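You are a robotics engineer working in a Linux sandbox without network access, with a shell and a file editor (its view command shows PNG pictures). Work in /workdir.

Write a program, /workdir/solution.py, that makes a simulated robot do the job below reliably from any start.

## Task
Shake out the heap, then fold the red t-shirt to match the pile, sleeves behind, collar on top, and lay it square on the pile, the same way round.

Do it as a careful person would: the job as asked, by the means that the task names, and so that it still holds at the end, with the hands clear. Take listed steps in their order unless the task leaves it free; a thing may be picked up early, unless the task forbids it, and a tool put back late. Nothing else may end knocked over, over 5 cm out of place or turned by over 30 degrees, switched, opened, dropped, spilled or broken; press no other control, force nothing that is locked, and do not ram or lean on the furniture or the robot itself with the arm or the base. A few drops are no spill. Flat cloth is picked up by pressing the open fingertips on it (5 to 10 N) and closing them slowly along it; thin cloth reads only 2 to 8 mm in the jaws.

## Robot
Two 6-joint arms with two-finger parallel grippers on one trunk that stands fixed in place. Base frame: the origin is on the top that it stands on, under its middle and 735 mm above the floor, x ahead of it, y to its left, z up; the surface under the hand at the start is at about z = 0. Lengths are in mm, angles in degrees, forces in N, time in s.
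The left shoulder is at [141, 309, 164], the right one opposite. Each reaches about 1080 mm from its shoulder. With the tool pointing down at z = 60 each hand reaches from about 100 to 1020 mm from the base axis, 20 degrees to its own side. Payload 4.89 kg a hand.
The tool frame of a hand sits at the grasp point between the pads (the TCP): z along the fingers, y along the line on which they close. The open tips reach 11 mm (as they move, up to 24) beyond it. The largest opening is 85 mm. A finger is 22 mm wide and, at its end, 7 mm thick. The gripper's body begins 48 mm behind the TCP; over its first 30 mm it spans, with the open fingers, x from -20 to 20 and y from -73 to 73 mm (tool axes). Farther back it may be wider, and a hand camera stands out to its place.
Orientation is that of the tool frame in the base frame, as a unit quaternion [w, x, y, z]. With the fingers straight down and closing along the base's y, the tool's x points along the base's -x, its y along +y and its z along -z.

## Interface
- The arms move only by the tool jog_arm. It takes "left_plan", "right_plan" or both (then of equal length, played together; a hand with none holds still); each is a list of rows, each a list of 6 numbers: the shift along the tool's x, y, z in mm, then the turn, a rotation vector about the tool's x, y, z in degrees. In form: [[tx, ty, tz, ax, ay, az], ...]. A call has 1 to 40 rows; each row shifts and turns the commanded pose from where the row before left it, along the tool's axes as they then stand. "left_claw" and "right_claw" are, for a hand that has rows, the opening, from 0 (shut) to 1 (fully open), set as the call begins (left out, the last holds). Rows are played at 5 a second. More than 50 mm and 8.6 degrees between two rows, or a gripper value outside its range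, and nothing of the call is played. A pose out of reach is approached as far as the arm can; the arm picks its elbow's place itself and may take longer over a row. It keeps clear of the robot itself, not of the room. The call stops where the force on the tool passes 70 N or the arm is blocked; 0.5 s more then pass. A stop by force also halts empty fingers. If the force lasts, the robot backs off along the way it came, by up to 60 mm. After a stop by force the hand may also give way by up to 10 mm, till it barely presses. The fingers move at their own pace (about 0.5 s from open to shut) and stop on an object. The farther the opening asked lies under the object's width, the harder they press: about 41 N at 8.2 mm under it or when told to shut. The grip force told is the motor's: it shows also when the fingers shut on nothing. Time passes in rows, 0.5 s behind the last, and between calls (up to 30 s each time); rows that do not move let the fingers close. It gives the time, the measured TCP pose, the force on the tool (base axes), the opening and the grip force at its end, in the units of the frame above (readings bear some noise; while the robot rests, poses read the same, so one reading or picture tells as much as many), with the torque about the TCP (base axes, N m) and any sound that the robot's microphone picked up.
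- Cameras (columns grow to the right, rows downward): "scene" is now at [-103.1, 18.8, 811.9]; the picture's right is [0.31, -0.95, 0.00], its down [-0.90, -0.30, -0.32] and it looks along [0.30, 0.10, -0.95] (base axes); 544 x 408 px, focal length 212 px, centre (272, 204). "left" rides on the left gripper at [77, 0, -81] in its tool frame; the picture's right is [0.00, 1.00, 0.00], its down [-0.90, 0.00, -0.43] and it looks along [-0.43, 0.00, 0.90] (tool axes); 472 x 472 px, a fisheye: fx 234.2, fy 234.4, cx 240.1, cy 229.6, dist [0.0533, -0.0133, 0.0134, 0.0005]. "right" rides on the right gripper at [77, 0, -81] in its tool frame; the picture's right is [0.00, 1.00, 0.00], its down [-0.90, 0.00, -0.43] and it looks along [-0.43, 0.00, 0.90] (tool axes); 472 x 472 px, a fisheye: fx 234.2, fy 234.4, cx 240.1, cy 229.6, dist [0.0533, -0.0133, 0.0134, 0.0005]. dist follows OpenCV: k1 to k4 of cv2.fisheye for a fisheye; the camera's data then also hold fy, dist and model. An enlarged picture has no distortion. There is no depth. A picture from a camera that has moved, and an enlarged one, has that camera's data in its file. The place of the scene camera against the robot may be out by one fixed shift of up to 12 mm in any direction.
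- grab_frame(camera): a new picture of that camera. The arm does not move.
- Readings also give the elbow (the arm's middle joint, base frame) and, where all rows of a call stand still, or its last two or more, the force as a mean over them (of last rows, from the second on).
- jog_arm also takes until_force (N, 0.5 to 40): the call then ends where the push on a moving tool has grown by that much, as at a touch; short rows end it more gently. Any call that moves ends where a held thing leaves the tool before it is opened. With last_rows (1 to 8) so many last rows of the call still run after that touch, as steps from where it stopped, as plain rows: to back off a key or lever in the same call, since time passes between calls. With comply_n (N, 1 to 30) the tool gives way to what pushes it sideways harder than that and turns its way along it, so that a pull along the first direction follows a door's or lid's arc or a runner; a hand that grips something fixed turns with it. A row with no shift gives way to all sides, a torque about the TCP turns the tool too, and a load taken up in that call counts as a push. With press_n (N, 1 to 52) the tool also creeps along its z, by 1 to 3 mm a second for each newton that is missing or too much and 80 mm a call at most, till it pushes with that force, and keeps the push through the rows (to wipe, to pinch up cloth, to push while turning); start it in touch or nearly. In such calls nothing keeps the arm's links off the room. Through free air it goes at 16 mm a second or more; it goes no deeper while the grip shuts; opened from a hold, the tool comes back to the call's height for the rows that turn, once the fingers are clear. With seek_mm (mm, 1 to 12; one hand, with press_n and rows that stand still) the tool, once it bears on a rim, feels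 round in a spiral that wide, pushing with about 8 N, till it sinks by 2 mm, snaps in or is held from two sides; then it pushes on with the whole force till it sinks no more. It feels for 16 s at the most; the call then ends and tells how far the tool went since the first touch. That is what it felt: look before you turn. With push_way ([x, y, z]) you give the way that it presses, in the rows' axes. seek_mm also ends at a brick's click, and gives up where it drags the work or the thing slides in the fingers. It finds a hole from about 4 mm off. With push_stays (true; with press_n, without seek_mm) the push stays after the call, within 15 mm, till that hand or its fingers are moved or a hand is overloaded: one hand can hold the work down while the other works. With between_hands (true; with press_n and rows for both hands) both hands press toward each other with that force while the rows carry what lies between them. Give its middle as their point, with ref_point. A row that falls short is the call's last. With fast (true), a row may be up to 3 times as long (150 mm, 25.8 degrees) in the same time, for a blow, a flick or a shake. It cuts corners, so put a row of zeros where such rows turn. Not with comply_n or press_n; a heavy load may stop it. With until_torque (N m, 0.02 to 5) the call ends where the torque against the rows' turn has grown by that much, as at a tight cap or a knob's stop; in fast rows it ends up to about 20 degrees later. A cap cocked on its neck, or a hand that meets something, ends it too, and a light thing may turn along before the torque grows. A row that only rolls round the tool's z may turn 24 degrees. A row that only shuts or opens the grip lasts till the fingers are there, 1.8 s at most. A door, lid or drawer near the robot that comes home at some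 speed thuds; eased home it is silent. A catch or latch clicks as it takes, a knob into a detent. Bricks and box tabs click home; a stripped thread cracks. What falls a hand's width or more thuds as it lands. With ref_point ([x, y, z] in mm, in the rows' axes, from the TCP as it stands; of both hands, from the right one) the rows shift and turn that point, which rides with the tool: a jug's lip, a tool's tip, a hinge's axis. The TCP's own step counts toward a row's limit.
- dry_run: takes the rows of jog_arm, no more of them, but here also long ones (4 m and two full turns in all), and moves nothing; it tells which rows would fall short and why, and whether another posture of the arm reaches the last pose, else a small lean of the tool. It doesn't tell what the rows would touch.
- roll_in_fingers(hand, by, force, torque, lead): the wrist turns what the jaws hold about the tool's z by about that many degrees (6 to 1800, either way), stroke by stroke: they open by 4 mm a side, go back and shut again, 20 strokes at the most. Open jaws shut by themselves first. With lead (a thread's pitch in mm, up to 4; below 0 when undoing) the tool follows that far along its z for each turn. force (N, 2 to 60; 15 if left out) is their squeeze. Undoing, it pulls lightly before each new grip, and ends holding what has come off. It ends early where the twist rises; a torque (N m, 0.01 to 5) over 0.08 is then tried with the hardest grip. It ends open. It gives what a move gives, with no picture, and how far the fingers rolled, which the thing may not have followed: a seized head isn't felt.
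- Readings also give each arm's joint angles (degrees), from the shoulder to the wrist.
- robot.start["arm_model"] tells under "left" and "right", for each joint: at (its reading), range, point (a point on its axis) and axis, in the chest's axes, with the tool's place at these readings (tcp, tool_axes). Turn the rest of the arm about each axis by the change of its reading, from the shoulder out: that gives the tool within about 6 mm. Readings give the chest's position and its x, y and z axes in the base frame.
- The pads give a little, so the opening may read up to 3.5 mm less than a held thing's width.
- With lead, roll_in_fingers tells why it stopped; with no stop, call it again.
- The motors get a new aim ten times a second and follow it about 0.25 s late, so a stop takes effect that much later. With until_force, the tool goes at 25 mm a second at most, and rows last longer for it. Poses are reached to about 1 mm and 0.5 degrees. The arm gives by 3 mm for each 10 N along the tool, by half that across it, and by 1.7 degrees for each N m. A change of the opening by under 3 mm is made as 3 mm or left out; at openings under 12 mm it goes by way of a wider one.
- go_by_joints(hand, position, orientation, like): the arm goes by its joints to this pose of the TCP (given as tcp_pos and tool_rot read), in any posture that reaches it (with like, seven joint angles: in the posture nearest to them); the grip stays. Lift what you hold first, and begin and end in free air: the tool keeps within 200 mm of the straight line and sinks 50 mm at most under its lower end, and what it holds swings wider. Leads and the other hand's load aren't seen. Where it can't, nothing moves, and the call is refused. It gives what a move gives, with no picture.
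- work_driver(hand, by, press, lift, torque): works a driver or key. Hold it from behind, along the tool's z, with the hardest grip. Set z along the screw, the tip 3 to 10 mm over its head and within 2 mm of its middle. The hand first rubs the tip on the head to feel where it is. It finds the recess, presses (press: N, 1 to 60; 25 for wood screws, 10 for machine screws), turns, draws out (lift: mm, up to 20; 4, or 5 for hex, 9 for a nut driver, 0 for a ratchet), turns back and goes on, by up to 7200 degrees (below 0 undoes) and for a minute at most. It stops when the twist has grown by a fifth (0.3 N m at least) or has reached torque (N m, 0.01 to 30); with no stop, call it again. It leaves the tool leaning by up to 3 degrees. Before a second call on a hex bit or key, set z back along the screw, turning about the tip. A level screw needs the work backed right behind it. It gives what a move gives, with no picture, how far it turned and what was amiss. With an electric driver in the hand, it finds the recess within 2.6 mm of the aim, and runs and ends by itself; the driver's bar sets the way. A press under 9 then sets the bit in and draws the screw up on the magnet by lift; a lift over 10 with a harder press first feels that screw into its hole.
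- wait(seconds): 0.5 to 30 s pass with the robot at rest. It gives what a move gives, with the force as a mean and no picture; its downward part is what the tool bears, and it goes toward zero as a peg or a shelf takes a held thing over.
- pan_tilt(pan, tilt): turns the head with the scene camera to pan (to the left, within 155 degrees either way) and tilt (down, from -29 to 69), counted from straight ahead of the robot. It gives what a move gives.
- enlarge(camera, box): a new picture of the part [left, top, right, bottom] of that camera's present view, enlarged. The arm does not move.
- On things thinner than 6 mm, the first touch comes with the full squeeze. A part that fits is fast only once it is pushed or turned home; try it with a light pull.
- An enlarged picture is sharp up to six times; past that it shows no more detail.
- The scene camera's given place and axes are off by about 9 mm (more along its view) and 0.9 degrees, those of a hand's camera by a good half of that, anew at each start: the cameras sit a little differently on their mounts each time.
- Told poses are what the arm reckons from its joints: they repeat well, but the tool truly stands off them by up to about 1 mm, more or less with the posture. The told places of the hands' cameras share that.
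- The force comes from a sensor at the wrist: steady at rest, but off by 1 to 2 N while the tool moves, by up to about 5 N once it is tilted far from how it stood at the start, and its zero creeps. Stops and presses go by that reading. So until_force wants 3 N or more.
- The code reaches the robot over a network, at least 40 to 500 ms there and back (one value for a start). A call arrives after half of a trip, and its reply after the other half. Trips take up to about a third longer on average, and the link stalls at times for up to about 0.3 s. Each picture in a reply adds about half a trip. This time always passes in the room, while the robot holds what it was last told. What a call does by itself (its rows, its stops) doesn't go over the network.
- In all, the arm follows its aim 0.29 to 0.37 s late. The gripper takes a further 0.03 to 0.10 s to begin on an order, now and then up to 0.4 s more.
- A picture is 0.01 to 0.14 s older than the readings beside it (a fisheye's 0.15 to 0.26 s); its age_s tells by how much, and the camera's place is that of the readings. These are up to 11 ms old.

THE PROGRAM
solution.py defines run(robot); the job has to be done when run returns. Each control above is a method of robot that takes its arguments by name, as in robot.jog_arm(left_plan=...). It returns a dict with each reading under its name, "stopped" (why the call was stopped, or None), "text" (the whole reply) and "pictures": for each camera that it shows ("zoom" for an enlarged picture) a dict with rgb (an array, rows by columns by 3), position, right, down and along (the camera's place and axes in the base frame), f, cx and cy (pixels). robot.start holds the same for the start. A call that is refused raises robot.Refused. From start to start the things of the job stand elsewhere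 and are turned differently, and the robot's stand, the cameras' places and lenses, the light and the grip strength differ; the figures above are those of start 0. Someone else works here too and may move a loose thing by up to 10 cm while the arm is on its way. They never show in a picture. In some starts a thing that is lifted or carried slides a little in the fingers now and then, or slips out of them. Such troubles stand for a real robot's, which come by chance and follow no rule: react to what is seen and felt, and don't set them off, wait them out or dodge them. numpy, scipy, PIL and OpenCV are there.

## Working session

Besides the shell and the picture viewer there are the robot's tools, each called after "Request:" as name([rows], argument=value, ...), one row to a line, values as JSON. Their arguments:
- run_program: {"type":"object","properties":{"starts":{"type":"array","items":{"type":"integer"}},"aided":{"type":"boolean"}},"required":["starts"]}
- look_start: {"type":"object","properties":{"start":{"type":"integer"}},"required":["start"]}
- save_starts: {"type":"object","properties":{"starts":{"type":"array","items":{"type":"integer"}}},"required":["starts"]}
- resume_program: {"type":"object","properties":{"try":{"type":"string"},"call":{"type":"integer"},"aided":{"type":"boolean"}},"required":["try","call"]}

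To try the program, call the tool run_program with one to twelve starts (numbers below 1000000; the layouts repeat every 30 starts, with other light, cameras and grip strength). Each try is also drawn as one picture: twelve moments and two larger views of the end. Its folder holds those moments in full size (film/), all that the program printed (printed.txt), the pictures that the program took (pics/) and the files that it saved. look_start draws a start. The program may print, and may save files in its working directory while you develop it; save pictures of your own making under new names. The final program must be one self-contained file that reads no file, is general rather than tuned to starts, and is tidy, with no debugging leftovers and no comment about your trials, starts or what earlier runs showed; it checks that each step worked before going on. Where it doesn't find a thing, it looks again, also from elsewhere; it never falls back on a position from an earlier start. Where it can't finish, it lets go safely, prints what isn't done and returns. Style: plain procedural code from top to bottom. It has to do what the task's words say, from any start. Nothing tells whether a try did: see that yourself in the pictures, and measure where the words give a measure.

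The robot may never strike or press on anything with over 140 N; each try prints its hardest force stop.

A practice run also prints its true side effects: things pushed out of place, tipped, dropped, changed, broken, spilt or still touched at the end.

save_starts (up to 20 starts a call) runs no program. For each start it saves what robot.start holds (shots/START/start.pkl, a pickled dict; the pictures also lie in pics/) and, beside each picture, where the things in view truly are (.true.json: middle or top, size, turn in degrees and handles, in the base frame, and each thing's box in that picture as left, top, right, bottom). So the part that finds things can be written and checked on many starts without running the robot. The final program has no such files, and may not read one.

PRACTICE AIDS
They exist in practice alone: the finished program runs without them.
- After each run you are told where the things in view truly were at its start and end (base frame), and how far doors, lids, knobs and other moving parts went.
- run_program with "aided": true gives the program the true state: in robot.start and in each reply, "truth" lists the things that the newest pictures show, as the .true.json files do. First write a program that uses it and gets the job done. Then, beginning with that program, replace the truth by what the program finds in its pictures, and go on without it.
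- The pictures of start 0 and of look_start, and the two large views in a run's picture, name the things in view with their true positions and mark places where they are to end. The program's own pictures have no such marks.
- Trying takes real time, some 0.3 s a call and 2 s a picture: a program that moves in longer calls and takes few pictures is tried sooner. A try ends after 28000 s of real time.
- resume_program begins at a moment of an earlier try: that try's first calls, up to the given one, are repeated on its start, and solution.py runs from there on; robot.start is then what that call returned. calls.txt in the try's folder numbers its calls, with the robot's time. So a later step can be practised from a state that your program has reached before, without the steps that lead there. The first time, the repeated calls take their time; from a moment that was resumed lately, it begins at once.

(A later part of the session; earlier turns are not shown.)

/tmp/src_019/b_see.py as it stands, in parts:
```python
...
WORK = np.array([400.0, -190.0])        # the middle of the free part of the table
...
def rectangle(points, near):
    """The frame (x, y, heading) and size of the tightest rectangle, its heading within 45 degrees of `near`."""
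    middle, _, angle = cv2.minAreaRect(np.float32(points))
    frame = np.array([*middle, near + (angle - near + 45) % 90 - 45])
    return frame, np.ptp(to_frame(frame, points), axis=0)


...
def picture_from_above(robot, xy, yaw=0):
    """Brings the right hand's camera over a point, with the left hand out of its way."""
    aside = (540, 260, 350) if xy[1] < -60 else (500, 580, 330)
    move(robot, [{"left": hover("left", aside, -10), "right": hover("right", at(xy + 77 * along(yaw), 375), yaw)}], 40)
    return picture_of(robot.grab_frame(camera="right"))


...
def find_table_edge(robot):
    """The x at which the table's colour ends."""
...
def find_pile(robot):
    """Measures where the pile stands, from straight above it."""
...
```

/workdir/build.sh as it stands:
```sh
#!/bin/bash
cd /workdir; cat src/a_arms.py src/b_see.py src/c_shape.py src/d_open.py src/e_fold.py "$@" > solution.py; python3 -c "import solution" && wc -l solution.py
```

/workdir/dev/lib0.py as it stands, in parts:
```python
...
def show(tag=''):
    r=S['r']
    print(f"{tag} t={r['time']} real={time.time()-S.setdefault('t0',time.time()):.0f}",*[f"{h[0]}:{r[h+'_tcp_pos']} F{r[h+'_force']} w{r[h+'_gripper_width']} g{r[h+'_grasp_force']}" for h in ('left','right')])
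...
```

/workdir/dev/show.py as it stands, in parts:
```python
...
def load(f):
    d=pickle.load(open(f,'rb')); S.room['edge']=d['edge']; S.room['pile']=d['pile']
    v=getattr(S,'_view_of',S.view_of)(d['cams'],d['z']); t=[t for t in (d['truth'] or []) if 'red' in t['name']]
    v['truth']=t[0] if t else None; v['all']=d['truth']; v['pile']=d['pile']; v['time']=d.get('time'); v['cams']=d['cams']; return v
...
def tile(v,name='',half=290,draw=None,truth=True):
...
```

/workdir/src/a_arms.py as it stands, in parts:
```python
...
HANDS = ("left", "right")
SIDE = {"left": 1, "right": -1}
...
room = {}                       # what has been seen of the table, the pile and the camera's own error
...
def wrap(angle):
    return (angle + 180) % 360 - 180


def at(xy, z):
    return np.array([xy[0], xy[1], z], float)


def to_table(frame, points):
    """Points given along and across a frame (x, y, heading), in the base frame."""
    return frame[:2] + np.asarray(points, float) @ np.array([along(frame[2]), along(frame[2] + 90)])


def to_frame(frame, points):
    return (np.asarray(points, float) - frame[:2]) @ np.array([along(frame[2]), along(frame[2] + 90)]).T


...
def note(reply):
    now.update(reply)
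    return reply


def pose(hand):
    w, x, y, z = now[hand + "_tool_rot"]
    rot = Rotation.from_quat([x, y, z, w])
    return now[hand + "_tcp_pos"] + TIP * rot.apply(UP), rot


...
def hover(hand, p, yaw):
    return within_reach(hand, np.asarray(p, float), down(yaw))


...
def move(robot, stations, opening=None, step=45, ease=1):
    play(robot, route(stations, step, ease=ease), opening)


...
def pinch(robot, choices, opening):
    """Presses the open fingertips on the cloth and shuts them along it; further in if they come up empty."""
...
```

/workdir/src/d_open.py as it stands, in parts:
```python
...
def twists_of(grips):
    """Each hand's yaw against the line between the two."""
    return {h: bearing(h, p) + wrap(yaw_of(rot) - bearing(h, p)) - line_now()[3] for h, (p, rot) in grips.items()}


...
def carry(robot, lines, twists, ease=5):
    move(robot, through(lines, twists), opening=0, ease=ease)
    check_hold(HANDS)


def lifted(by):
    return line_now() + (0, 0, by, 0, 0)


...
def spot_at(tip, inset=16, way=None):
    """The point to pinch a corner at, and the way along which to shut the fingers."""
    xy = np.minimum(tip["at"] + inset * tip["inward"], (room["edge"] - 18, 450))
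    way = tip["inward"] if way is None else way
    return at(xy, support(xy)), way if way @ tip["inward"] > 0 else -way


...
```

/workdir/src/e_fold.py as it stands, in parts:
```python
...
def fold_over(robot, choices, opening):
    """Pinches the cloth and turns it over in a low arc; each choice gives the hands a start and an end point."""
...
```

View /tmp/t.png

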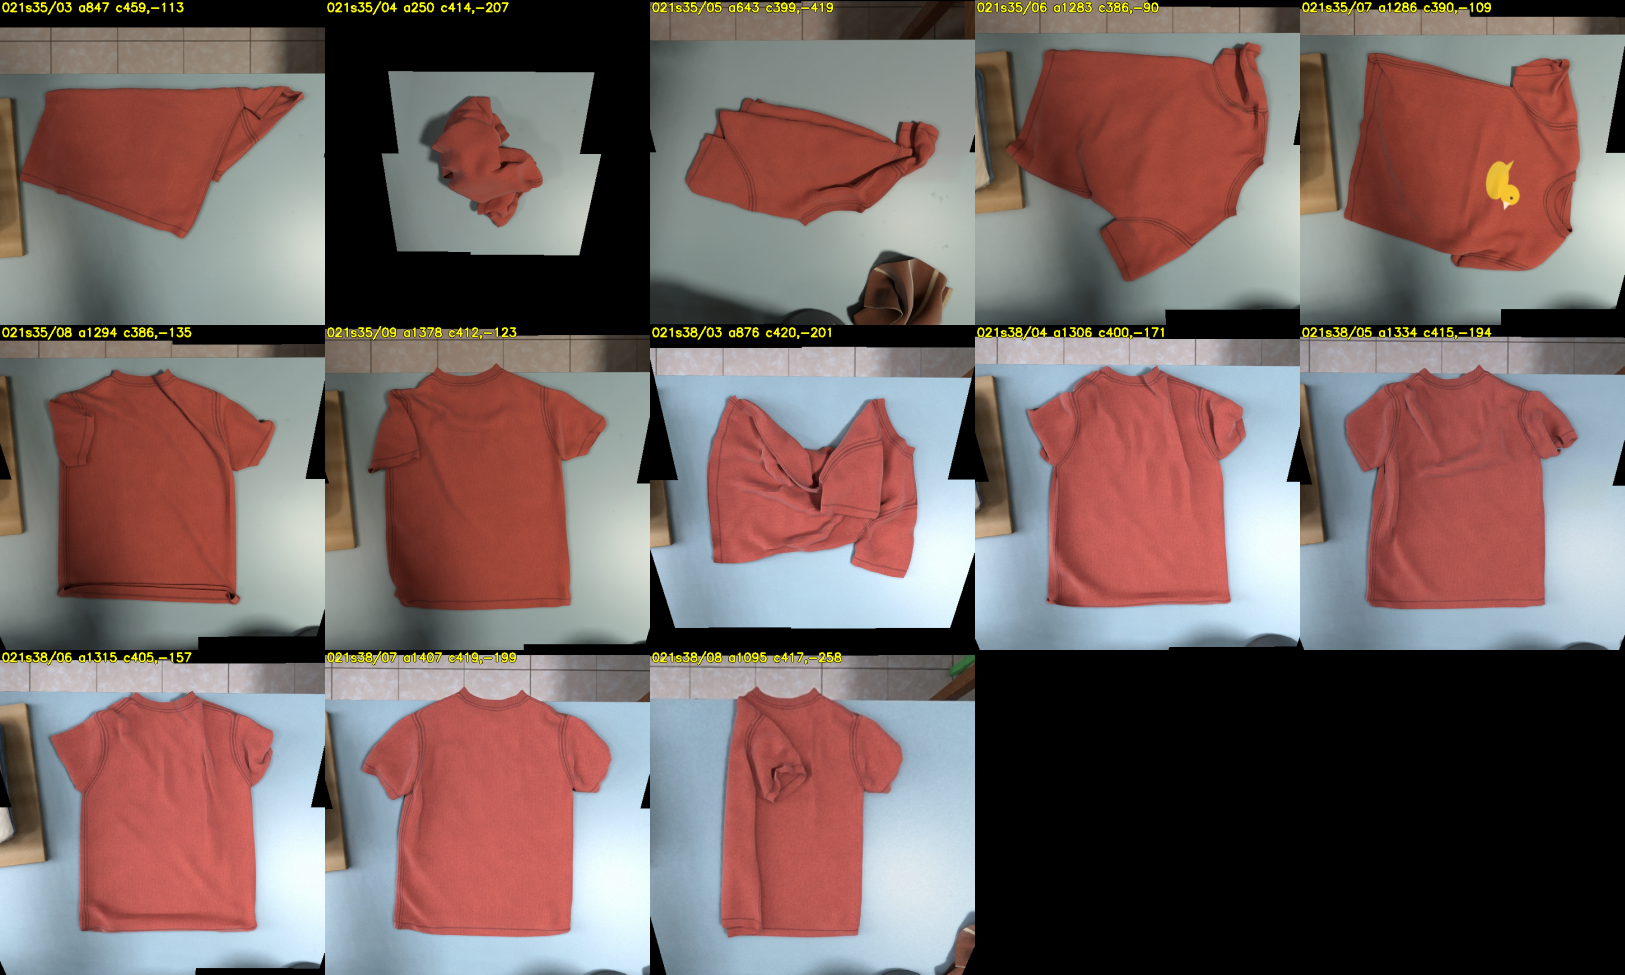

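View /workdir/runs/021_start40/film.png

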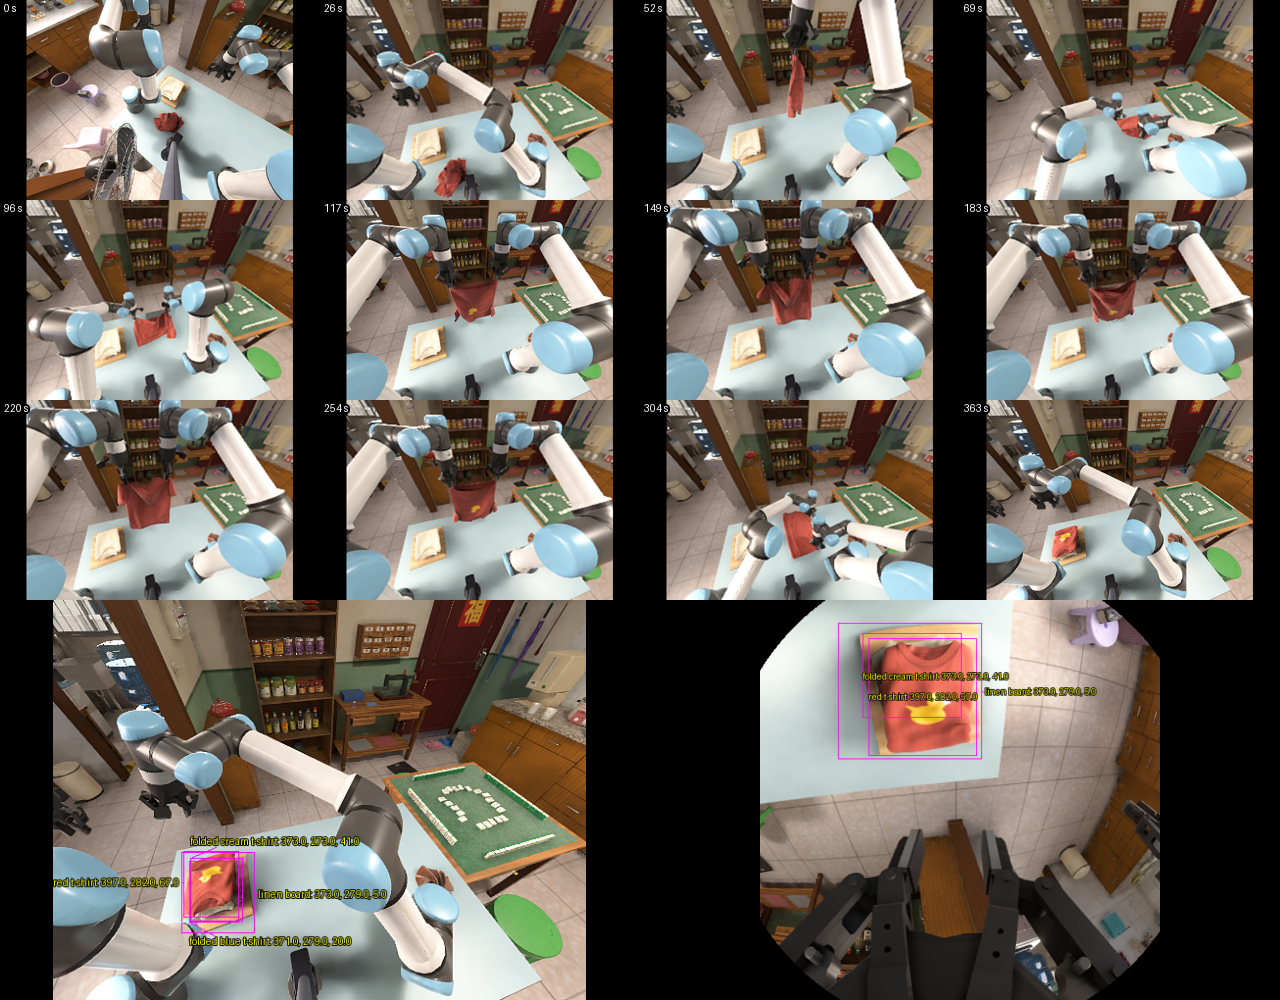

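```bash
cd /workdir; python3 - <<'E'
import pickle,glob,numpy as np
for d in sorted(glob.glob('runs/021_start*')):
    out=[];last=None
    for f in sorted(glob.glob(d+'/view*.pkl')):
        t=[t for t in pickle.load(open(f,'rb'))['truth'] if 'cream' in t['name']]
        if t:
            c=(t[0]['centre'][0],t[0]['centre'][1],t[0]['yaw'])
            if c!=last: out.append(f"{f[-6:-4]}:{c}")
            last=c
    print(d[-2:],*out,'last',f[-6:-4])
E
cat > src/z_probe.py <<'E'

def run(robot):
    global holds
    note(robot.start); holds=lambda h: True
    find_table_edge(robot); room['pile']=np.array([400.,240,0]); find_pile(robot); print(room['pile'])
    jog=robot.jog_arm
    def j(**k):
        r=jog(**k)
        if r['stopped']:
            print('STOP',r['stopped'],{h:(r[h+'_tcp_pos'],r[h+'_joint angles'],r[h+'_force']) for h in HANDS}); print({a:np.round(b,1).tolist() for a,b in k.items() if 'plan' in a})
        return r
    robot.jog_arm=j
    if room['pile'][1]<200:
        frame=np.array([199.9,-192,-2.5]); ways=[]
        for u,fold,v in ((320,92.5,202),(28,88.5,138)):
            a,b=to_table(frame,[(u,-v),(u,-(2*fold-v))]); ways.append((at(a,0),at(b,17)))
        picture_from_above(robot,WORK)
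        try: fold_over(robot,[dict(zip(HANDS,ways)),dict(zip(HANDS,ways[::-1]))],30); print('fold ok')
        except Trouble as t: print(t)
    else:
        picture_from_above(robot,WORK)
        c=[{'at':np.array([219.,42]),'inward':np.array([.372,-.928])},{'at':np.array([203.,-271]),'inward':np.array([.633,.774])}]
        g=pinch(robot,[dict(zip(HANDS,[spot_at(x,15) for x in c]))],32); tw=twists_of(g); print(tw)
        carry(robot,[lifted(100),(440,-140,490,90,275)],tw)
        holds=lambda h: h=='left'
        spots={h: WORK + ((0, 0) if h=='left' else (60, SIDE[h] * 330)) for h in HANDS}
        high = {h: hover(h, at(spots[h], max(pose(h)[0][2], 250)), 0) for h in HANDS}
        try: move(robot, [high, high | {h: hover(h, at(spots[h] + (60, 0), 40), 0) for h in ['left']}], ease=3); print('ok')
        except Trouble as t: print(t)
E
./build.sh src/z_probe.py
```

```text
30 01:(419.0, 274.0, 81.0) 09:(423.0, 274.0, 80.0) last 09
31 01:(348.0, 295.0, 97.0) last 09
32 01:(408.0, 309.0, 95.0) last 12
33 01:(396.0, 247.0, 95.0) last 11
34 01:(384.0, 213.0, 81.0) last 11
35 01:(423.0, 260.0, 96.0) 04:(432.0, 242.0, 97.0) 07:(448.0, 243.0, 89.0) last 09
36 01:(353.0, 308.0, 100.0) last 11
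37 01:(419.0, 290.0, 111.0) last 09
38 01:(439.0, 182.0, 99.0) last 08
39 01:(460.0, 284.0, 90.0) last 08
40 01:(373.0, 273.0, 95.0) last 12
41 01:(402.0, 284.0, 96.0) last 09
1034 solution.py
```

Request:
run_program(starts=[35,38], aided=true)

```text
start 35: the program ran to its end; ended at 30 s after 13 calls; force stops 0; side effects: none; picture: runs/022_start35/film.png
truly, at the start (base frame, mm): red t-shirt middle [123.0, 129.0, 32.0], its own corners (two of the hem, then the upper outer ends) [[44.0, 125.0, 1.0], [116.0, 134.0, 1.0], [172.0, 31.0, 1.0], [68.0, 206.0, 1.0]], the middle of its top edge [207.0, 107.0, 5.0], 21% lying open; folded cream t-shirt middle [423.0, 260.0, 41.0], turned 96.0 degrees; folded blue t-shirt middle [420.0, 265.0, 20.0], turned 93.0 degrees; linen board middle [423.0, 265.0, 5.0], turned 94.0 degrees
truly, at the end (base frame, mm): red t-shirt middle [123.0, 129.0, 32.0], its own corners (two of the hem, then the upper outer ends) [[44.0, 125.0, 1.0], [116.0, 134.0, 1.0], [172.0, 31.0, 1.0], [68.0, 206.0, 1.0]], the middle of its top edge [207.0, 107.0, 5.0], 21% lying open
[424.9743042  260.74194336   6.07245731]
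{'left': np.float64(-66.26393734954692), 'right': np.float64(-127.38522576216863)}
ok

start 38: the program ran to its end; ended at 23 s after 11 calls; force stops 0; side effects: tee pile is still touched; picture: runs/022_start38/film.png
truly, at the start (base frame, mm): red t-shirt middle [117.0, 111.0, 32.0], its own corners (two of the hem, then the upper outer ends) [[196.0, 115.0, 1.0], [124.0, 106.0, 1.0], [68.0, 209.0, 1.0], [172.0, 34.0, 1.0]], the middle of its top edge [33.0, 133.0, 5.0], 21% lying open; folded cream t-shirt middle [439.0, 182.0, 41.0], turned 99.0 degrees; folded blue t-shirt middle [437.0, 185.0, 20.0], turned 96.0 degrees; linen board middle [439.0, 187.0, 5.0], turned 97.0 degrees
truly, at the end (base frame, mm): red t-shirt middle [117.0, 111.0, 32.0], its own corners (two of the hem, then the upper outer ends) [[196.0, 115.0, 1.0], [124.0, 106.0, 1.0], [68.0, 209.0, 1.0], [172.0, 34.0, 1.0]], the middle of its top edge [33.0, 133.0, 5.0], 21% lying open; folded cream t-shirt middle [439.0, 183.0, 40.0], turned 99.0 degrees; linen board middle [439.0, 188.0, 5.0], turned 97.0 degrees; folded blue t-shirt middle [437.0, 186.0, 20.0], turned 96.0 degrees
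[442.38781738 192.37704468   8.97262573]
STOP stopped in row 13 (left hand): the arm was blocked (forearm on something outside); the commanded pose is now the measured one {'left': ([518.3, -175.2, 36.0], [29.8, 46.2, 0.0, 104.5, 190.0, 50.1, -15.2], [-1.4, 0.7, 0.5]), 'right': ([233.6, -219.5, 33.1], [34.3, 11.8, 0.0, 129.3, 100.3, 105.9, 49.7], [1.2, -0.5, 0.0])}
{'left_plan': [[2.0, 2.6, -8.4, 0.6, -1.0, -0.2], [1.9, 2.5, -8.4, 0.6, -1.0, -0.2], [8.2, 7.8, -21.7, 1.3, -2.4, -0.4], [7.2, 7.3, -22.2, 1.3, -2.4, -0.4], [13.2, 10.6, -22.0, 1.9, -3.5, -0.5], [11.7, 10.0, -23.0, 2.0, -3.5, -0.5], [18.8, 12.4, -12.9, 2.1, -3.9, -0.6], [17.7, 12.0, -14.4, 2.2, -3.8, -0.6], [23.2, 13.4, -3.2, 1.9, -3.5, -0.5], [22.8, 13.5, -4.9, 2.0, -3.5, -0.5], [20.7, 11.4, 0.8, 1.3, -2.4, -0.4], [20.6, 11.5, -0.2, 1.3, -2.4, -0.4], [16.9, 9.3, 1.0, 1.0, -1.7, -0.3]], 'right_plan': [[2.5, 2.8, -3.3, 3.2, -2.6, 0.9], [2.4, 2.5, -3.5, 3.1, -2.7, 0.9], [1.3, 6.0, -9.3, 0.5, 2.8, 0.1], [1.8, 5.9, -9.3, 0.5, 2.8, 0.1], [3.0, 10.3, -8.4, 3.8, 0.0, 1.4], [3.3, 9.7, -9.0, 3.8, -0.0, 1.4], [1.5, 11.9, -4.0, 4.2, 0.1, 1.5], [1.8, 11.5, -4.8, 4.2, -0.1, 1.5], [-0.2, 12.7, 0.6, 3.8, 0.0, 1.4], [0.1, 12.7, -0.2, 3.8, -0.0, 1.4], [-0.8, 10.7, 2.2, 2.6, 0.0, 0.9], [-0.6, 10.8, 1.8, 2.6, -0.0, 0.9], [-0.7, 8.6, 2.0, 1.9, -0.0, 0.7]]}
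stopped in row 13 (left hand): the arm was blocked (forearm on something outside); the commanded pose is now the measured one
```

```bash
cd /workdir; tail -14 runs/021_start35/calls.txt; echo; tail -4 runs/022_start35/calls.txt; grep -n -B3 -A6 ' 122\.' runs/021_start35/calls.txt; cat dev/fake.py; cat /tmp/fk3.py; cat /tmp/fk2.py
```

```text
169 296.9 s enlarge
170 297.0 s enlarge
171 297.1 s enlarge
172 298.0 s dry_run
173 302.0 s jog_arm
174 304.1 s jog_arm
175 305.7 s jog_arm
176 308.2 s jog_arm
177 312.4 s jog_arm
178 315.1 s jog_arm
179 317.1 s jog_arm
180 319.2 s jog_arm
181 320.9 s jog_arm
182 322.8 s jog_arm

10 18.5 s jog_arm
11 20.4 s jog_arm
12 25.4 s jog_arm
13 29.9 s jog_arm
import sys,glob,json,pickle,os,time
sys.path.insert(0,'/workdir'); sys.path.insert(0,'/workdir/dev')
import numpy as np,cv2,geo
from scipy.spatial.transform import Rotation as R
import solution as S
class Refused(Exception): pass
DIST=[0.0533,-0.0133,0.0134,0.0005]
def tex(files,z=4,dx=0,dy=0,rot=0):
    S.room.setdefault('edge',615)
    p=S.plan_of([geo.load(f) for f in files],z); m=S.shirt_masks(p)[0]
    M=cv2.getRotationMatrix2D((550,480),rot,1); M[:,2]+=(dy,dx)
    return cv2.warpAffine(p,M,(1300,780)),cv2.warpAffine(np.uint8(m),M,(1300,780))
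class Robot:
    Refused=Refused
    def __init__(s,k,scenes):
        s.start=pickle.load(open(f'/workdir/shots/{k}/start.pkl','rb')); s.t=0; s.scenes=scenes; s.i=0
        T={x['name']:x for x in json.load(open(f'/workdir/shots/{k}/pics/000_scene.true.json'))['things']}
        s.pile=np.r_[T['folded cream t-shirt']['centre'][:2],T['folded cream t-shirt']['yaw']-90]; s.board=np.r_[T['linen board']['centre'][:2],T['linen board']['yaw']-90]
        s.p={h:np.array(s.start[h+'_tcp_pos']) for h in S.HANDS}; s.r={h:R.from_quat(np.roll(s.start[h+'_tool_rot'],-1)) for h in S.HANDS}; s.w={h:85 for h in S.HANDS}; s.rest=None; s.bad=set()
    def reply(s,**k):
        d={'time':s.t,'stopped':None,'text':'every row is in reach','pictures':{}}
        u=S.unit(s.p['left']-s.p['right']); f=0.07*max(0,np.linalg.norm(s.p['left']-s.p['right'])-s.rest) if s.rest else 0
        for h in S.HANDS: d.update({h+'_tcp_pos':s.p[h].round(1).tolist(),h+'_tool_rot':np.roll(s.r[h].as_quat(),1).tolist(),h+'_gripper_width':s.w[h],h+'_grasp_force':0,h+'_force':(-S.SIDE[h]*u*f).round(1).tolist()})
        d.update(k); return d
    def jog_arm(s,fast=False,until_force=None,press_n=None,**k):
        n={len(k[h+'_plan']) for h in S.HANDS if h+'_plan' in k}; assert len(n)==1 and 1<=max(n)<=40,n
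        json.dumps(k)
        was=any(w<10 for w in s.w.values())
        for h in S.HANDS:
            if h+'_claw' in k: s.w[h]=max(4,85*k[h+'_claw'])
        if was and not any(w<10 for w in s.w.values()): s.i+=1; s.rest=None
        if not was and all(w<10 for w in s.w.values()): s.rest=np.linalg.norm(s.p['left']-s.p['right'])+15
        for j in range(max(n)):
            for h in S.HANDS:
                if h+'_plan' not in k: continue
                row=np.array(k[h+'_plan'][j]); m=3 if fast else 1
                assert np.linalg.norm(row[:3])<=50*m and np.linalg.norm(row[3:])<=8.6*m,(row,np.linalg.norm(row[:3]),np.linalg.norm(row[3:]))
                s.p[h]=s.p[h]+s.r[h].apply(row[:3]); s.r[h]=s.r[h]*R.from_rotvec(row[3:],degrees=True)
                P=(s.p[h]+23*s.r[h].apply([0,0,1]),s.r[h]); J=S.joints(h,*P); rad,sp,ex,ro=S.distance(J[4][:2],J[0][:2]),S.distance(J[2],J[0]),J[1][0],S.roll_of(h,*P)
                if rad<150 or not 150<sp<810 or abs(ro)>172 or (h=='left' and ex<-100):
                    key=(h,s.i,round(s.t))
                    if key not in s.bad: print('   !!',h,'scene',s.i,np.round(s.p[h]),np.round([rad,sp,ex,ro])); s.bad.add(key)
            d=S.clearance({h:(s.p[h]+23*s.r[h].apply([0,0,1]),s.r[h]) for h in S.HANDS})
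            if d<8 and ('c',round(s.t)) not in s.bad: s.bad.add(('c',round(s.t))); print('   !! clearance',round(d),'scene',s.i,np.round(s.p['left']),np.round(s.p['right']))
        s.t+=0.2*max(n)+0.7
        if press_n:
            if max(n)==7:
                for h in S.HANDS:
                    if h+'_plan' in k: s.p[h]=s.p[h]+s.r[h].apply([0,0,11])
            return s.reply(left_force=[0,0,8],right_force=[0,0,8])
        return s.reply()
    def dry_run(s,**k):
        for r in k.values():
            r=np.array(r); assert len(r)<=40 and np.linalg.norm(r[:,:3],axis=1).sum()<4000 and np.linalg.norm(r[:,3:],axis=1).sum()<720
        return {'text':'every row is in reach'}
    def pan_tilt(s,**k): return s.reply()
    def wait(s,seconds): s.t+=seconds; return s.reply()
    def cam(s,h):
        r=s.r[h]; return dict(position=s.p[h]+r.apply([77,0,-81]),right=r.apply([0,1,0]),down=r.apply(S.unit([-.9,0,-.43])),along=r.apply(S.unit([-.43,0,.9])),f=234.2,fy=234.4,cx=240.1,cy=229.6,dist=DIST,model='fisheye')
    def rays(s,c,u,v):
        x,y=(u-c['cx'])/c['f'],(v-c['cy'])/c['f']
        if c.get('model')=='fisheye':
            td=np.hypot(x,y)+1e-9; th=td.copy()
            for _ in range(8): th=td/np.polyval(DIST[::-1]+[1],th**2)
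            k=np.tan(np.minimum(th,1.5))/td; x,y=x*k,y*k
        return x[...,None]*c['right']+y[...,None]*c['down']+c['along']
    def render(s,c):
        v,u=np.mgrid[0:472,0:472]+.5; d=s.rays(c,u,v)
        hit=lambda z:(c['position']+d*((z-c['position'][2])/np.minimum(d[...,2:],-1e-3)))[...,:2]
        im=np.zeros((472,472,3),np.float32)+(215,185,165); P=hit(0)
        im[(P[...,0]<615)&(P[...,0]>-190)&(P[...,1]<470)&(P[...,1]>-725)]=(175,195,198)
        im[np.all(np.abs(S.to_frame(s.board,hit(10)))<(140,125),-1)]=(200,150,100)
        im[np.all(np.abs(S.to_frame(s.pile,hit(44)))<(114,94),-1)]=(205,190,168)
        p,m=s.scenes[min(s.i,len(s.scenes)-1)]; q=np.float32(hit(4)-S.ORIGIN)[...,::-1].copy()
        k=cv2.remap(m,q,None,cv2.INTER_NEAREST)>0; im[k]=cv2.remap(p,q,None,cv2.INTER_LINEAR)[k]
        c['rgb']=np.uint8(im); return c
    def grab_frame(s,camera): return s.reply(pictures={camera:s.render(s.cam(camera if camera!='scene' else 'right'))})
    def enlarge(s,camera,box):
        assert 0<=box[0]<box[2]<=472 and 0<=box[1]<box[3]<=472,box
        c=s.cam(camera); b=np.array(box,float); m=(b[:2]+b[2:])/2
        a=S.unit(s.rays(c,m[:1],m[1:])[0]); e=S.unit(s.rays(c,b[:1],m[1:])[0]); r=S.unit(c['right']-a*(a@c['right']))
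        return s.reply(pictures={'zoom':s.render(dict(position=c['position'],along=a,right=r,down=np.cross(a,r),f=236/np.tan(np.arccos(a@e)),cx=236,cy=236))})
if __name__=='__main__':
    os.makedirs('/tmp/fk',exist_ok=True); os.chdir('/tmp/fk'); D='/workdir/runs/'
    g=lambda p:sorted(glob.glob(D+p))
    def tv(f,dx=0,dy=0,z=None):
        import show; v=show.load(D+f+'.pkl'); M=np.float32([[1,0,dy],[0,1,dx]])
        return cv2.warpAffine(np.float32(v['plan']),M,(1300,780)),cv2.warpAffine(np.uint8(v['mask']),M,(1300,780))
    sc=[tv('017_start4/view01'),tv('017_start4/view02'),tv('017_start4/view03'),tv('017_start4/view04'),tv('017_start4/view05'),tv('017_start11/view05'),tv('017_start14/view08'),tv('017_start14/view09'),tv('017_start14/view10'),tv('017_start14/view11'),tv('017_start14/view11',-110,420)]
    for k in map(int,sys.argv[1:]):
        S.room.clear(); rb=Robot(k,sc); rb.i=int(os.environ.get('I0',0)); print('START',k)
        if os.environ.get('TRUTHHEM'):
            def fh(view):
                if rb.i not in(4,5): return None
                T=sorted(S.tips_of(view),key=lambda t:t['at'][0])[:2]; return [t['at'] for t in T],np.array([1.,0])
            S.find_hem=fh
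        S.run(rb)
import sys,os,glob
sys.path.insert(0,'/workdir'); sys.path.insert(0,'/workdir/dev')
import numpy as np,cv2
import fake, solution as S, show
os.makedirs('/tmp/fk',exist_ok=True); os.chdir('/tmp/fk'); D='/workdir/runs/'
def tv(f):
    v=show.load(f); return np.float32(v['plan']),np.uint8(v['mask'])
for d in sys.argv[1:]:
    k=int(d.split('start')[1]); sc=[tv(f) for f in sorted(glob.glob(D+d+'/view*.pkl'))]
    S.room.clear(); rb=fake.Robot(k%30,sc); print('START',k); S.run(rb)
import sys,os,glob
sys.path.insert(0,'/workdir'); sys.path.insert(0,'/workdir/dev')
import numpy as np,cv2
import fake, solution as S, show
os.makedirs('/tmp/fk',exist_ok=True); os.chdir('/tmp/fk'); D='/workdir/runs/'
def tv(f,dx=0,dy=0):
    v=show.load(D+f+'.pkl'); M=np.float32([[1,0,dy],[0,1,dx]])
    return cv2.warpAffine(np.float32(v['plan']),M,(1300,780)),cv2.warpAffine(np.uint8(v['mask']),M,(1300,780))
sc=[tv(f'019_start19/view0{k}') for k in (4,5,6)]+[tv('019_start27/view08',0,-20)]
top=show.load(D+'019_start27/view10.pkl')
lf=S.lying_flat
S.lying_flat=lambda view,leeway:lf(view,2)
S.check_size=lambda *a:0
for k in map(int,sys.argv[1:]):
    S.room.clear(); rb=fake.Robot(k,list(sc)); print('START',k,rb.pile)
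    c=np.array([405,332])-S.ORIGIN; M=cv2.getRotationMatrix2D((float(c[1]),float(c[0])),float(rb.pile[2]),0.85); M[:,2]+=(rb.pile[1]-332,rb.pile[0]-405)
    rb.scenes.append((cv2.warpAffine(np.float32(top['plan']),M,(1300,780)),cv2.warpAffine(np.uint8(top['mask']),M,(1300,780))))
    S.room.clear(); S.run(rb)
```

```bash
cd /workdir; python3 dev/show.py $(for s in 31 32 33 34 36; do ls runs/021_start$s/view*.pkl | tail -5; done) -c 5 -s 0.66 -r 240 -n -o /tmp/a.png;  python3 dev/show.py $(for s in 37 39 40 41; do ls runs/021_start$s/view*.pkl | tail -5; done) runs/021_start30/view0[5-9].pkl -c 5 -s 0.66 -r 240 -n -o /tmp/b.png
```

```text
(no output)
```

View /tmp/a.png

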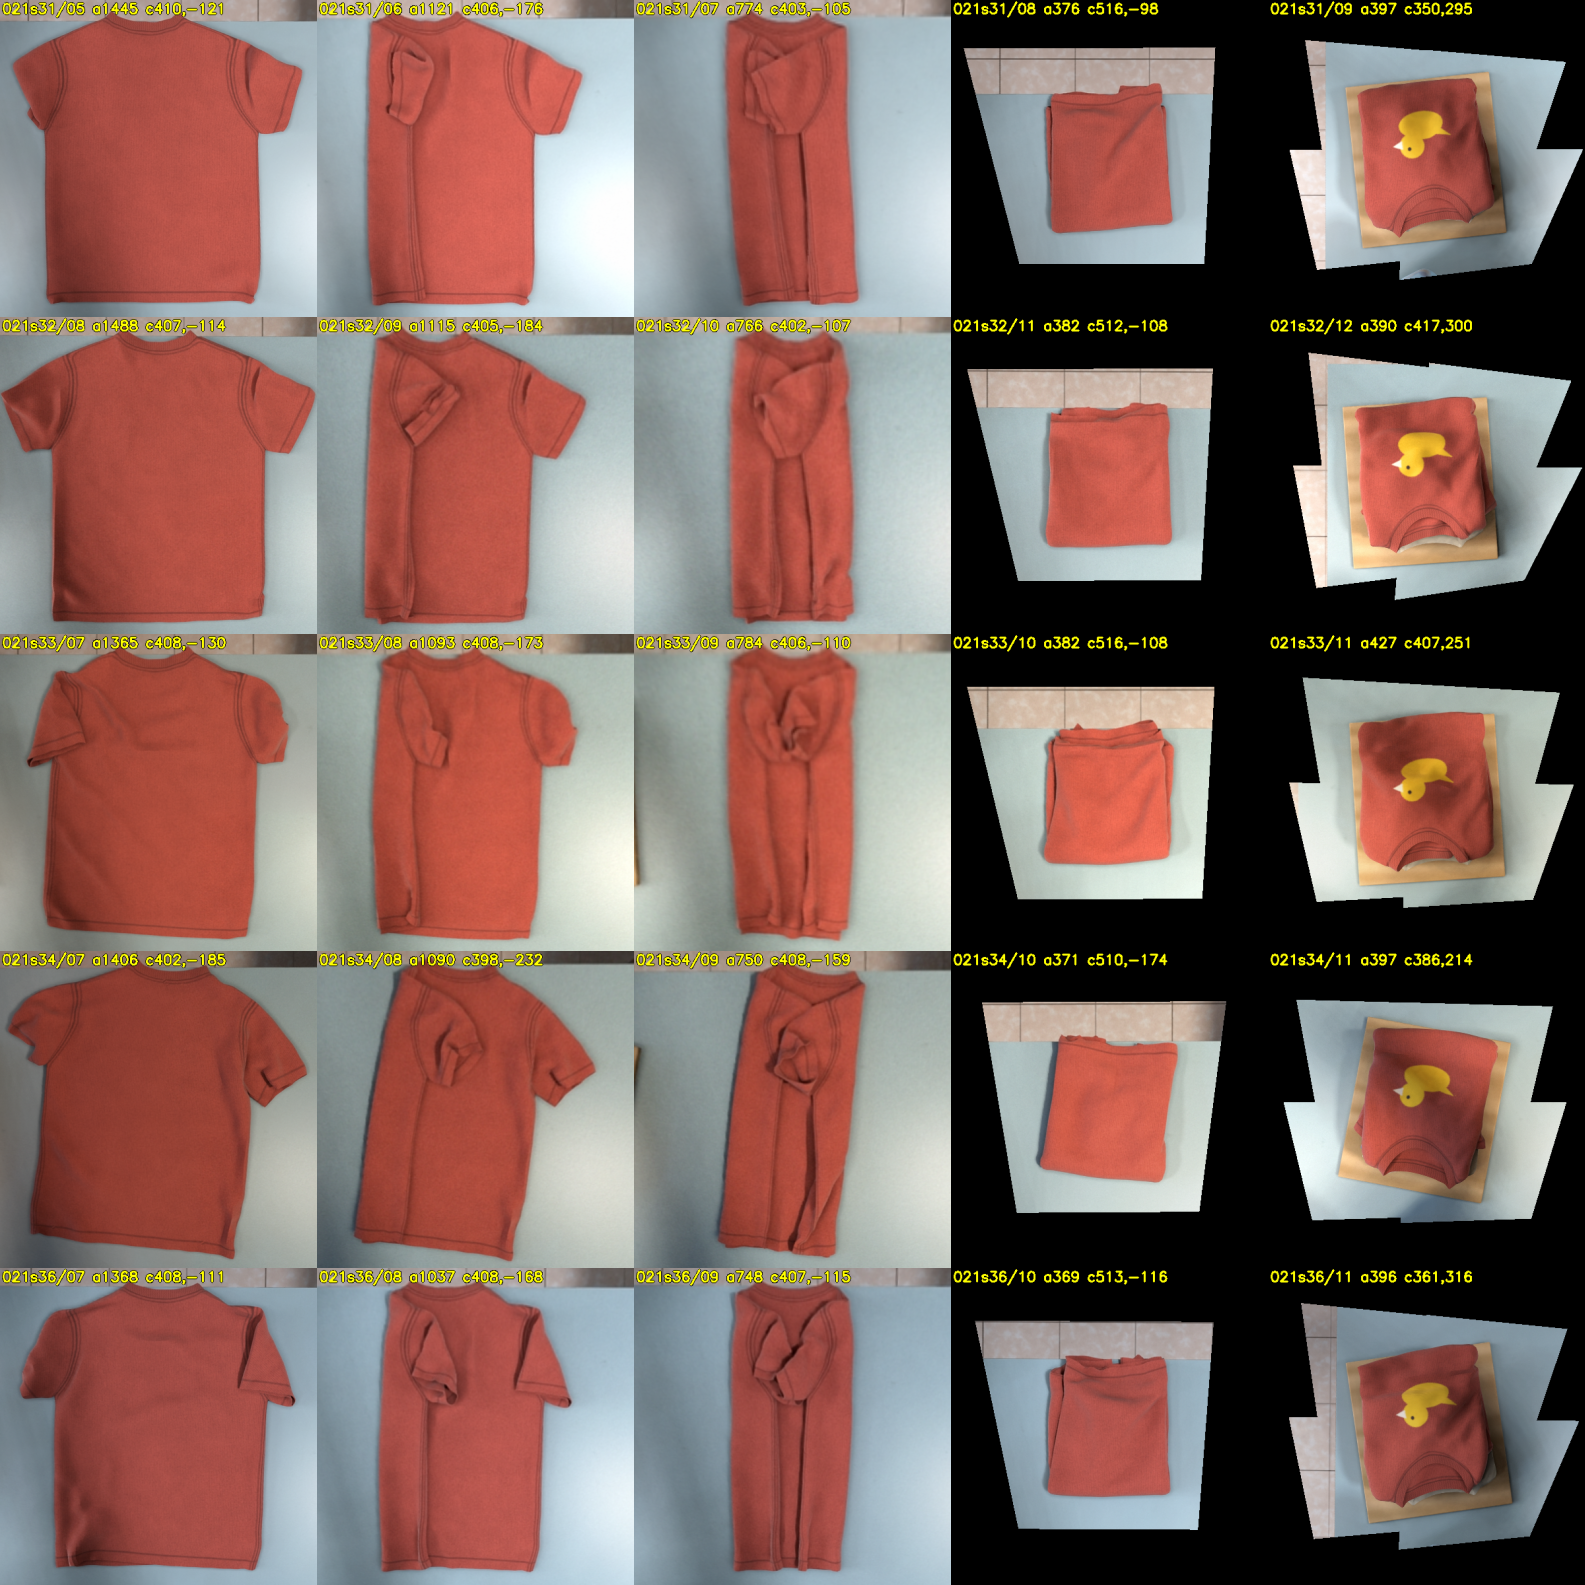

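View /tmp/b.png

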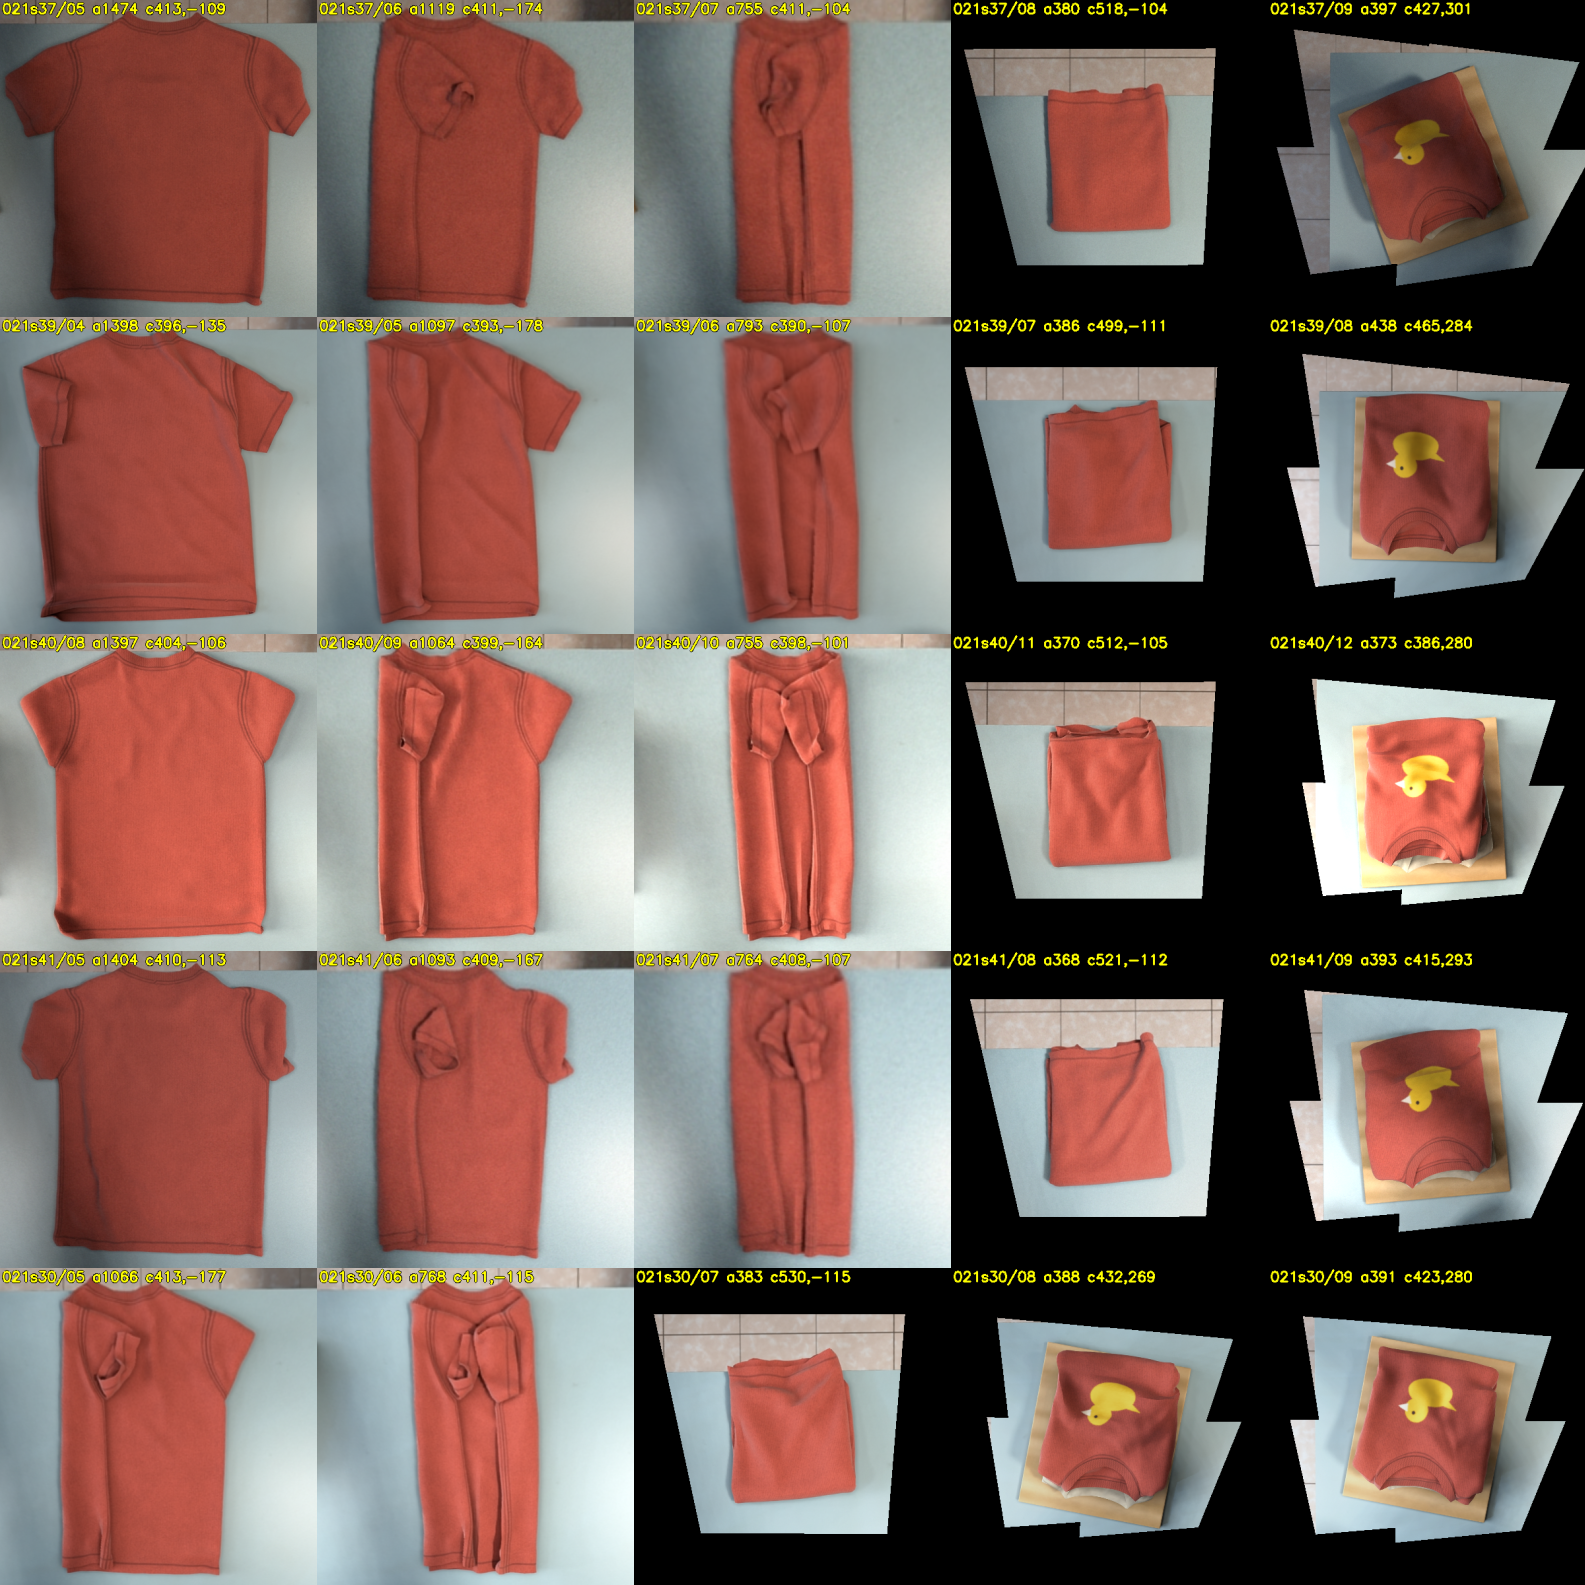

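```bash
cd /workdir; cat > dev/ev.py <<'E'
"""end-state measures from last view pkl (with truth)"""
import sys,glob; sys.path.insert(0,'/workdir/dev')
import show,numpy as np,cv2
S=show.S
def measures(v,pile):
    o=S.to_frame(pile,v['outline']); off=np.r_[o.max(0),-o.min(0)]-np.tile((114.5,94.5),2)
    fr,size=S.rectangle(v['outline'],pile[2]); q=S.to_frame(fr,v['outline'])
    stick=[]
    for k,(ax,sg) in enumerate(((0,1),(1,1),(1,-1))):
        other=q[:,1-ax]; lim=size[1-ax]/2-22; prof=np.array([np.max(sg*q[np.abs(other-t)<1.5,ax],initial=0) for t in np.arange(-lim,lim,2)])
        stick.append(np.max(sg*q[:,ax])-np.median(prof))
    fill=v['mask'].sum()/size.prod()
    return off,size,S.wrap(fr[2]-pile[2]),np.array(stick),fill,fr
if __name__=='__main__':
    for d in sys.argv[1:]:
        fs=sorted(glob.glob(d+'/view*.pkl'))
        if not fs: continue
        v=show.load(fs[-1]); c=[t for t in v['all'] if 'cream' in t['name']]; t=v['truth']
        if not c or t['centre'][2]<50: print(d,'not on pile'); continue
        pile=np.r_[c[0]['centre'][:2],c[0]['yaw']-90]; off,size,turn,stick,fill,fr=measures(v,pile)
        print(d[5:],'off',np.round(off).astype(int),'size',np.round(size).astype(int),'turn %.0f'%turn,'stick',np.round(stick).astype(int),'fill %.2f'%fill,'neck',np.round(S.to_frame(fr,t['neck'][:2])).astype(int),int(t['neck'][2]),'top',t['top_z'],'hem',np.round(S.to_frame(fr,np.array(t['own_corners'])[:2,:2])).astype(int).tolist(), 'tsize',t.get('size'))
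E
python3 dev/ev.py runs/019_start* runs/021_start*; for d in runs/019_start* runs/021_start*; do echo "$d $(head -1 $d/printed.txt | cut -d' ' -f2-) $(awk '/hang_by_hem/{f=1} f&&/pinched/{print $7,$13; f=0}' $d/printed.txt | tr '\n' ';')"; done
```

```text
runs/019_start16 not on pile
runs/019_start17 not on pile
019_start18 off [ 5 16 11 15] size [245 220] turn 0 stick [1 6 4] fill 0.89 neck [-106  -13] 53 top 85.0 hem [[-67, -85], [-35, 42]] tsize None
runs/019_start19 not on pile
019_start20 off [18 10  4 13] size [248 214] turn 2 stick [1 6 3] fill 0.89 neck [-110   -2] 53 top 86.0 hem [[-53, -78], [-26, 34]] tsize None
runs/019_start21 not on pile
runs/019_start22 not on pile
runs/019_start23 not on pile
runs/019_start24 not on pile
runs/019_start25 not on pile
runs/019_start26 not on pile
019_start27 off [11 16  0  4] size [240 208] turn -2 stick [2 6 7] fill 0.87 neck [-106    0] 53 top 86.0 hem [[-56, -62], [-65, 31]] tsize None
021_start30 off [-8 11 -7  2] size [215 202] turn -0 stick [1 8 2] fill 0.90 neck [-91  -3] 62 top 87.0 hem [[-101, -61], [-75, 22]] tsize None
021_start31 off [ 4  6 -2  3] size [230 198] turn 2 stick [3 9 3] fill 0.87 neck [-101    5] 53 top 89.0 hem [[-94, -58], [-76, 51]] tsize None
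021_start32 off [  7  -2 -10  17] size [225 203] turn 6 stick [7 6 4] fill 0.86 neck [-99  14] 53 top 89.0 hem [[-84, -72], [-69, 67]] tsize None
021_start33 off [ 14  14 -10   2] size [232 207] turn 2 stick [ 2 10  3] fill 0.89 neck [-104   -1] 54 top 95.0 hem [[-56, -57], [-49, 40]] tsize None
021_start34 off [10 10 -2  1] size [235 200] turn -3 stick [ 2  7 12] fill 0.84 neck [-106   -8] 53 top 89.0 hem [[-60, -58], [-72, 56]] tsize None
runs/021_start35 not on pile
021_start36 off [ 9 14 -9 -5] size [230 197] turn -0 stick [2 6 4] fill 0.87 neck [-100    0] 53 top 91.0 hem [[-67, -38], [-88, 46]] tsize None
021_start37 off [ 6 14 -8 -7] size [227 195] turn -1 stick [1 3 4] fill 0.90 neck [-99  -3] 53 top 90.0 hem [[-80, -51], [-91, 61]] tsize None
runs/021_start38 not on pile
021_start39 off [12  6  2  4] size [243 199] turn 0 stick [2 3 4] fill 0.91 neck [-112    5] 53 top 92.0 hem [[-58, -59], [-58, 34]] tsize None
021_start40 off [ 10   9 -16  -3] size [222 187] turn -3 stick [2 4 2] fill 0.90 neck [-97   7] 53 top 89.0 hem [[-75, -52], [-79, 39]] tsize None
021_start41 off [ 16   8 -11  -7] size [233 191] turn 1 stick [3 5 2] fill 0.89 neck [-100  -13] 53 top 91.0 hem [[-69, -39], [-65, 53]] tsize None
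runs/019_start16 LOW 260 w6.0 w3.2;w6.0 w4.4;w4.0 w3.2;
runs/019_start17 LOW 260 w5.9 w3.5;w6.6 w3.5;
runs/019_start18 LOW 90 w2.3 w6.3;w3.1 w4.0;w6.3 w3.1;
runs/019_start19 LOW 90 w2.9 w2.9;
runs/019_start20 LOW 90 w2.3 w3.2;
runs/019_start21 LOW 260 w5.1 w3.2;
runs/019_start22 LOW 90 w2.7 w3.2;w6.5 w5.6;w4.4 w4.1;w4.4 w5.3;w4.1 w4.1;
runs/019_start23 LOW 260 w5.5 w2.9;w4.1 w3.6;w3.6 w3.6;w4.1 w3.6;w4.1 w3.6;
runs/019_start24 LOW 260 w4.5 ;
runs/019_start25 LOW 260 w3.1 w2.4;w2.9 w2.9;w2.9 w3.1;w2.4 w5.3;w5.5 w5.3;
runs/019_start26 LOW 260 w3.6 w2.8;w3.6 w3.2;w4.0 w7.6;w4.0 w5.6;w4.0 w4.0;
runs/019_start27 LOW 90 w3.6 w2.8;w3.6 w4.0;
runs/021_start30 LOW 90 DIAG False w2.4 w3.1;
runs/021_start31 LOW 90 DIAG True w3.5 w4.5;w2.4 w3.5;
runs/021_start32 LOW 260 DIAG True w3.2 w2.4;w4.5 w5.6;w2.4 w2.4;
runs/021_start33 LOW 90 DIAG True w2.4 w2.0;w2.8 w1.5;
runs/021_start34 LOW 90 DIAG True w2.9 w2.4;w2.9 w3.1;
runs/021_start35 LOW 90 DIAG True w1.7 w4.5;w2.8 w2.5;w3.9 w1.7;
runs/021_start36 LOW 90 DIAG True w2.3 w2.9;w2.3 w2.3;w3.2 w2.9;
runs/021_start37 LOW 90 DIAG False w3.5 w4.8;
runs/021_start38 LOW 90 DIAG False w2.5 w4.0;w4.4 w3.2;
runs/021_start39 LOW 260 DIAG False w5.3 w6.7;
runs/021_start40 LOW 90 DIAG True w2.7 w2.3;w2.7 w1.7;w2.7 w2.3;
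runs/021_start41 LOW 260 DIAG False w2.9 w3.6;
```

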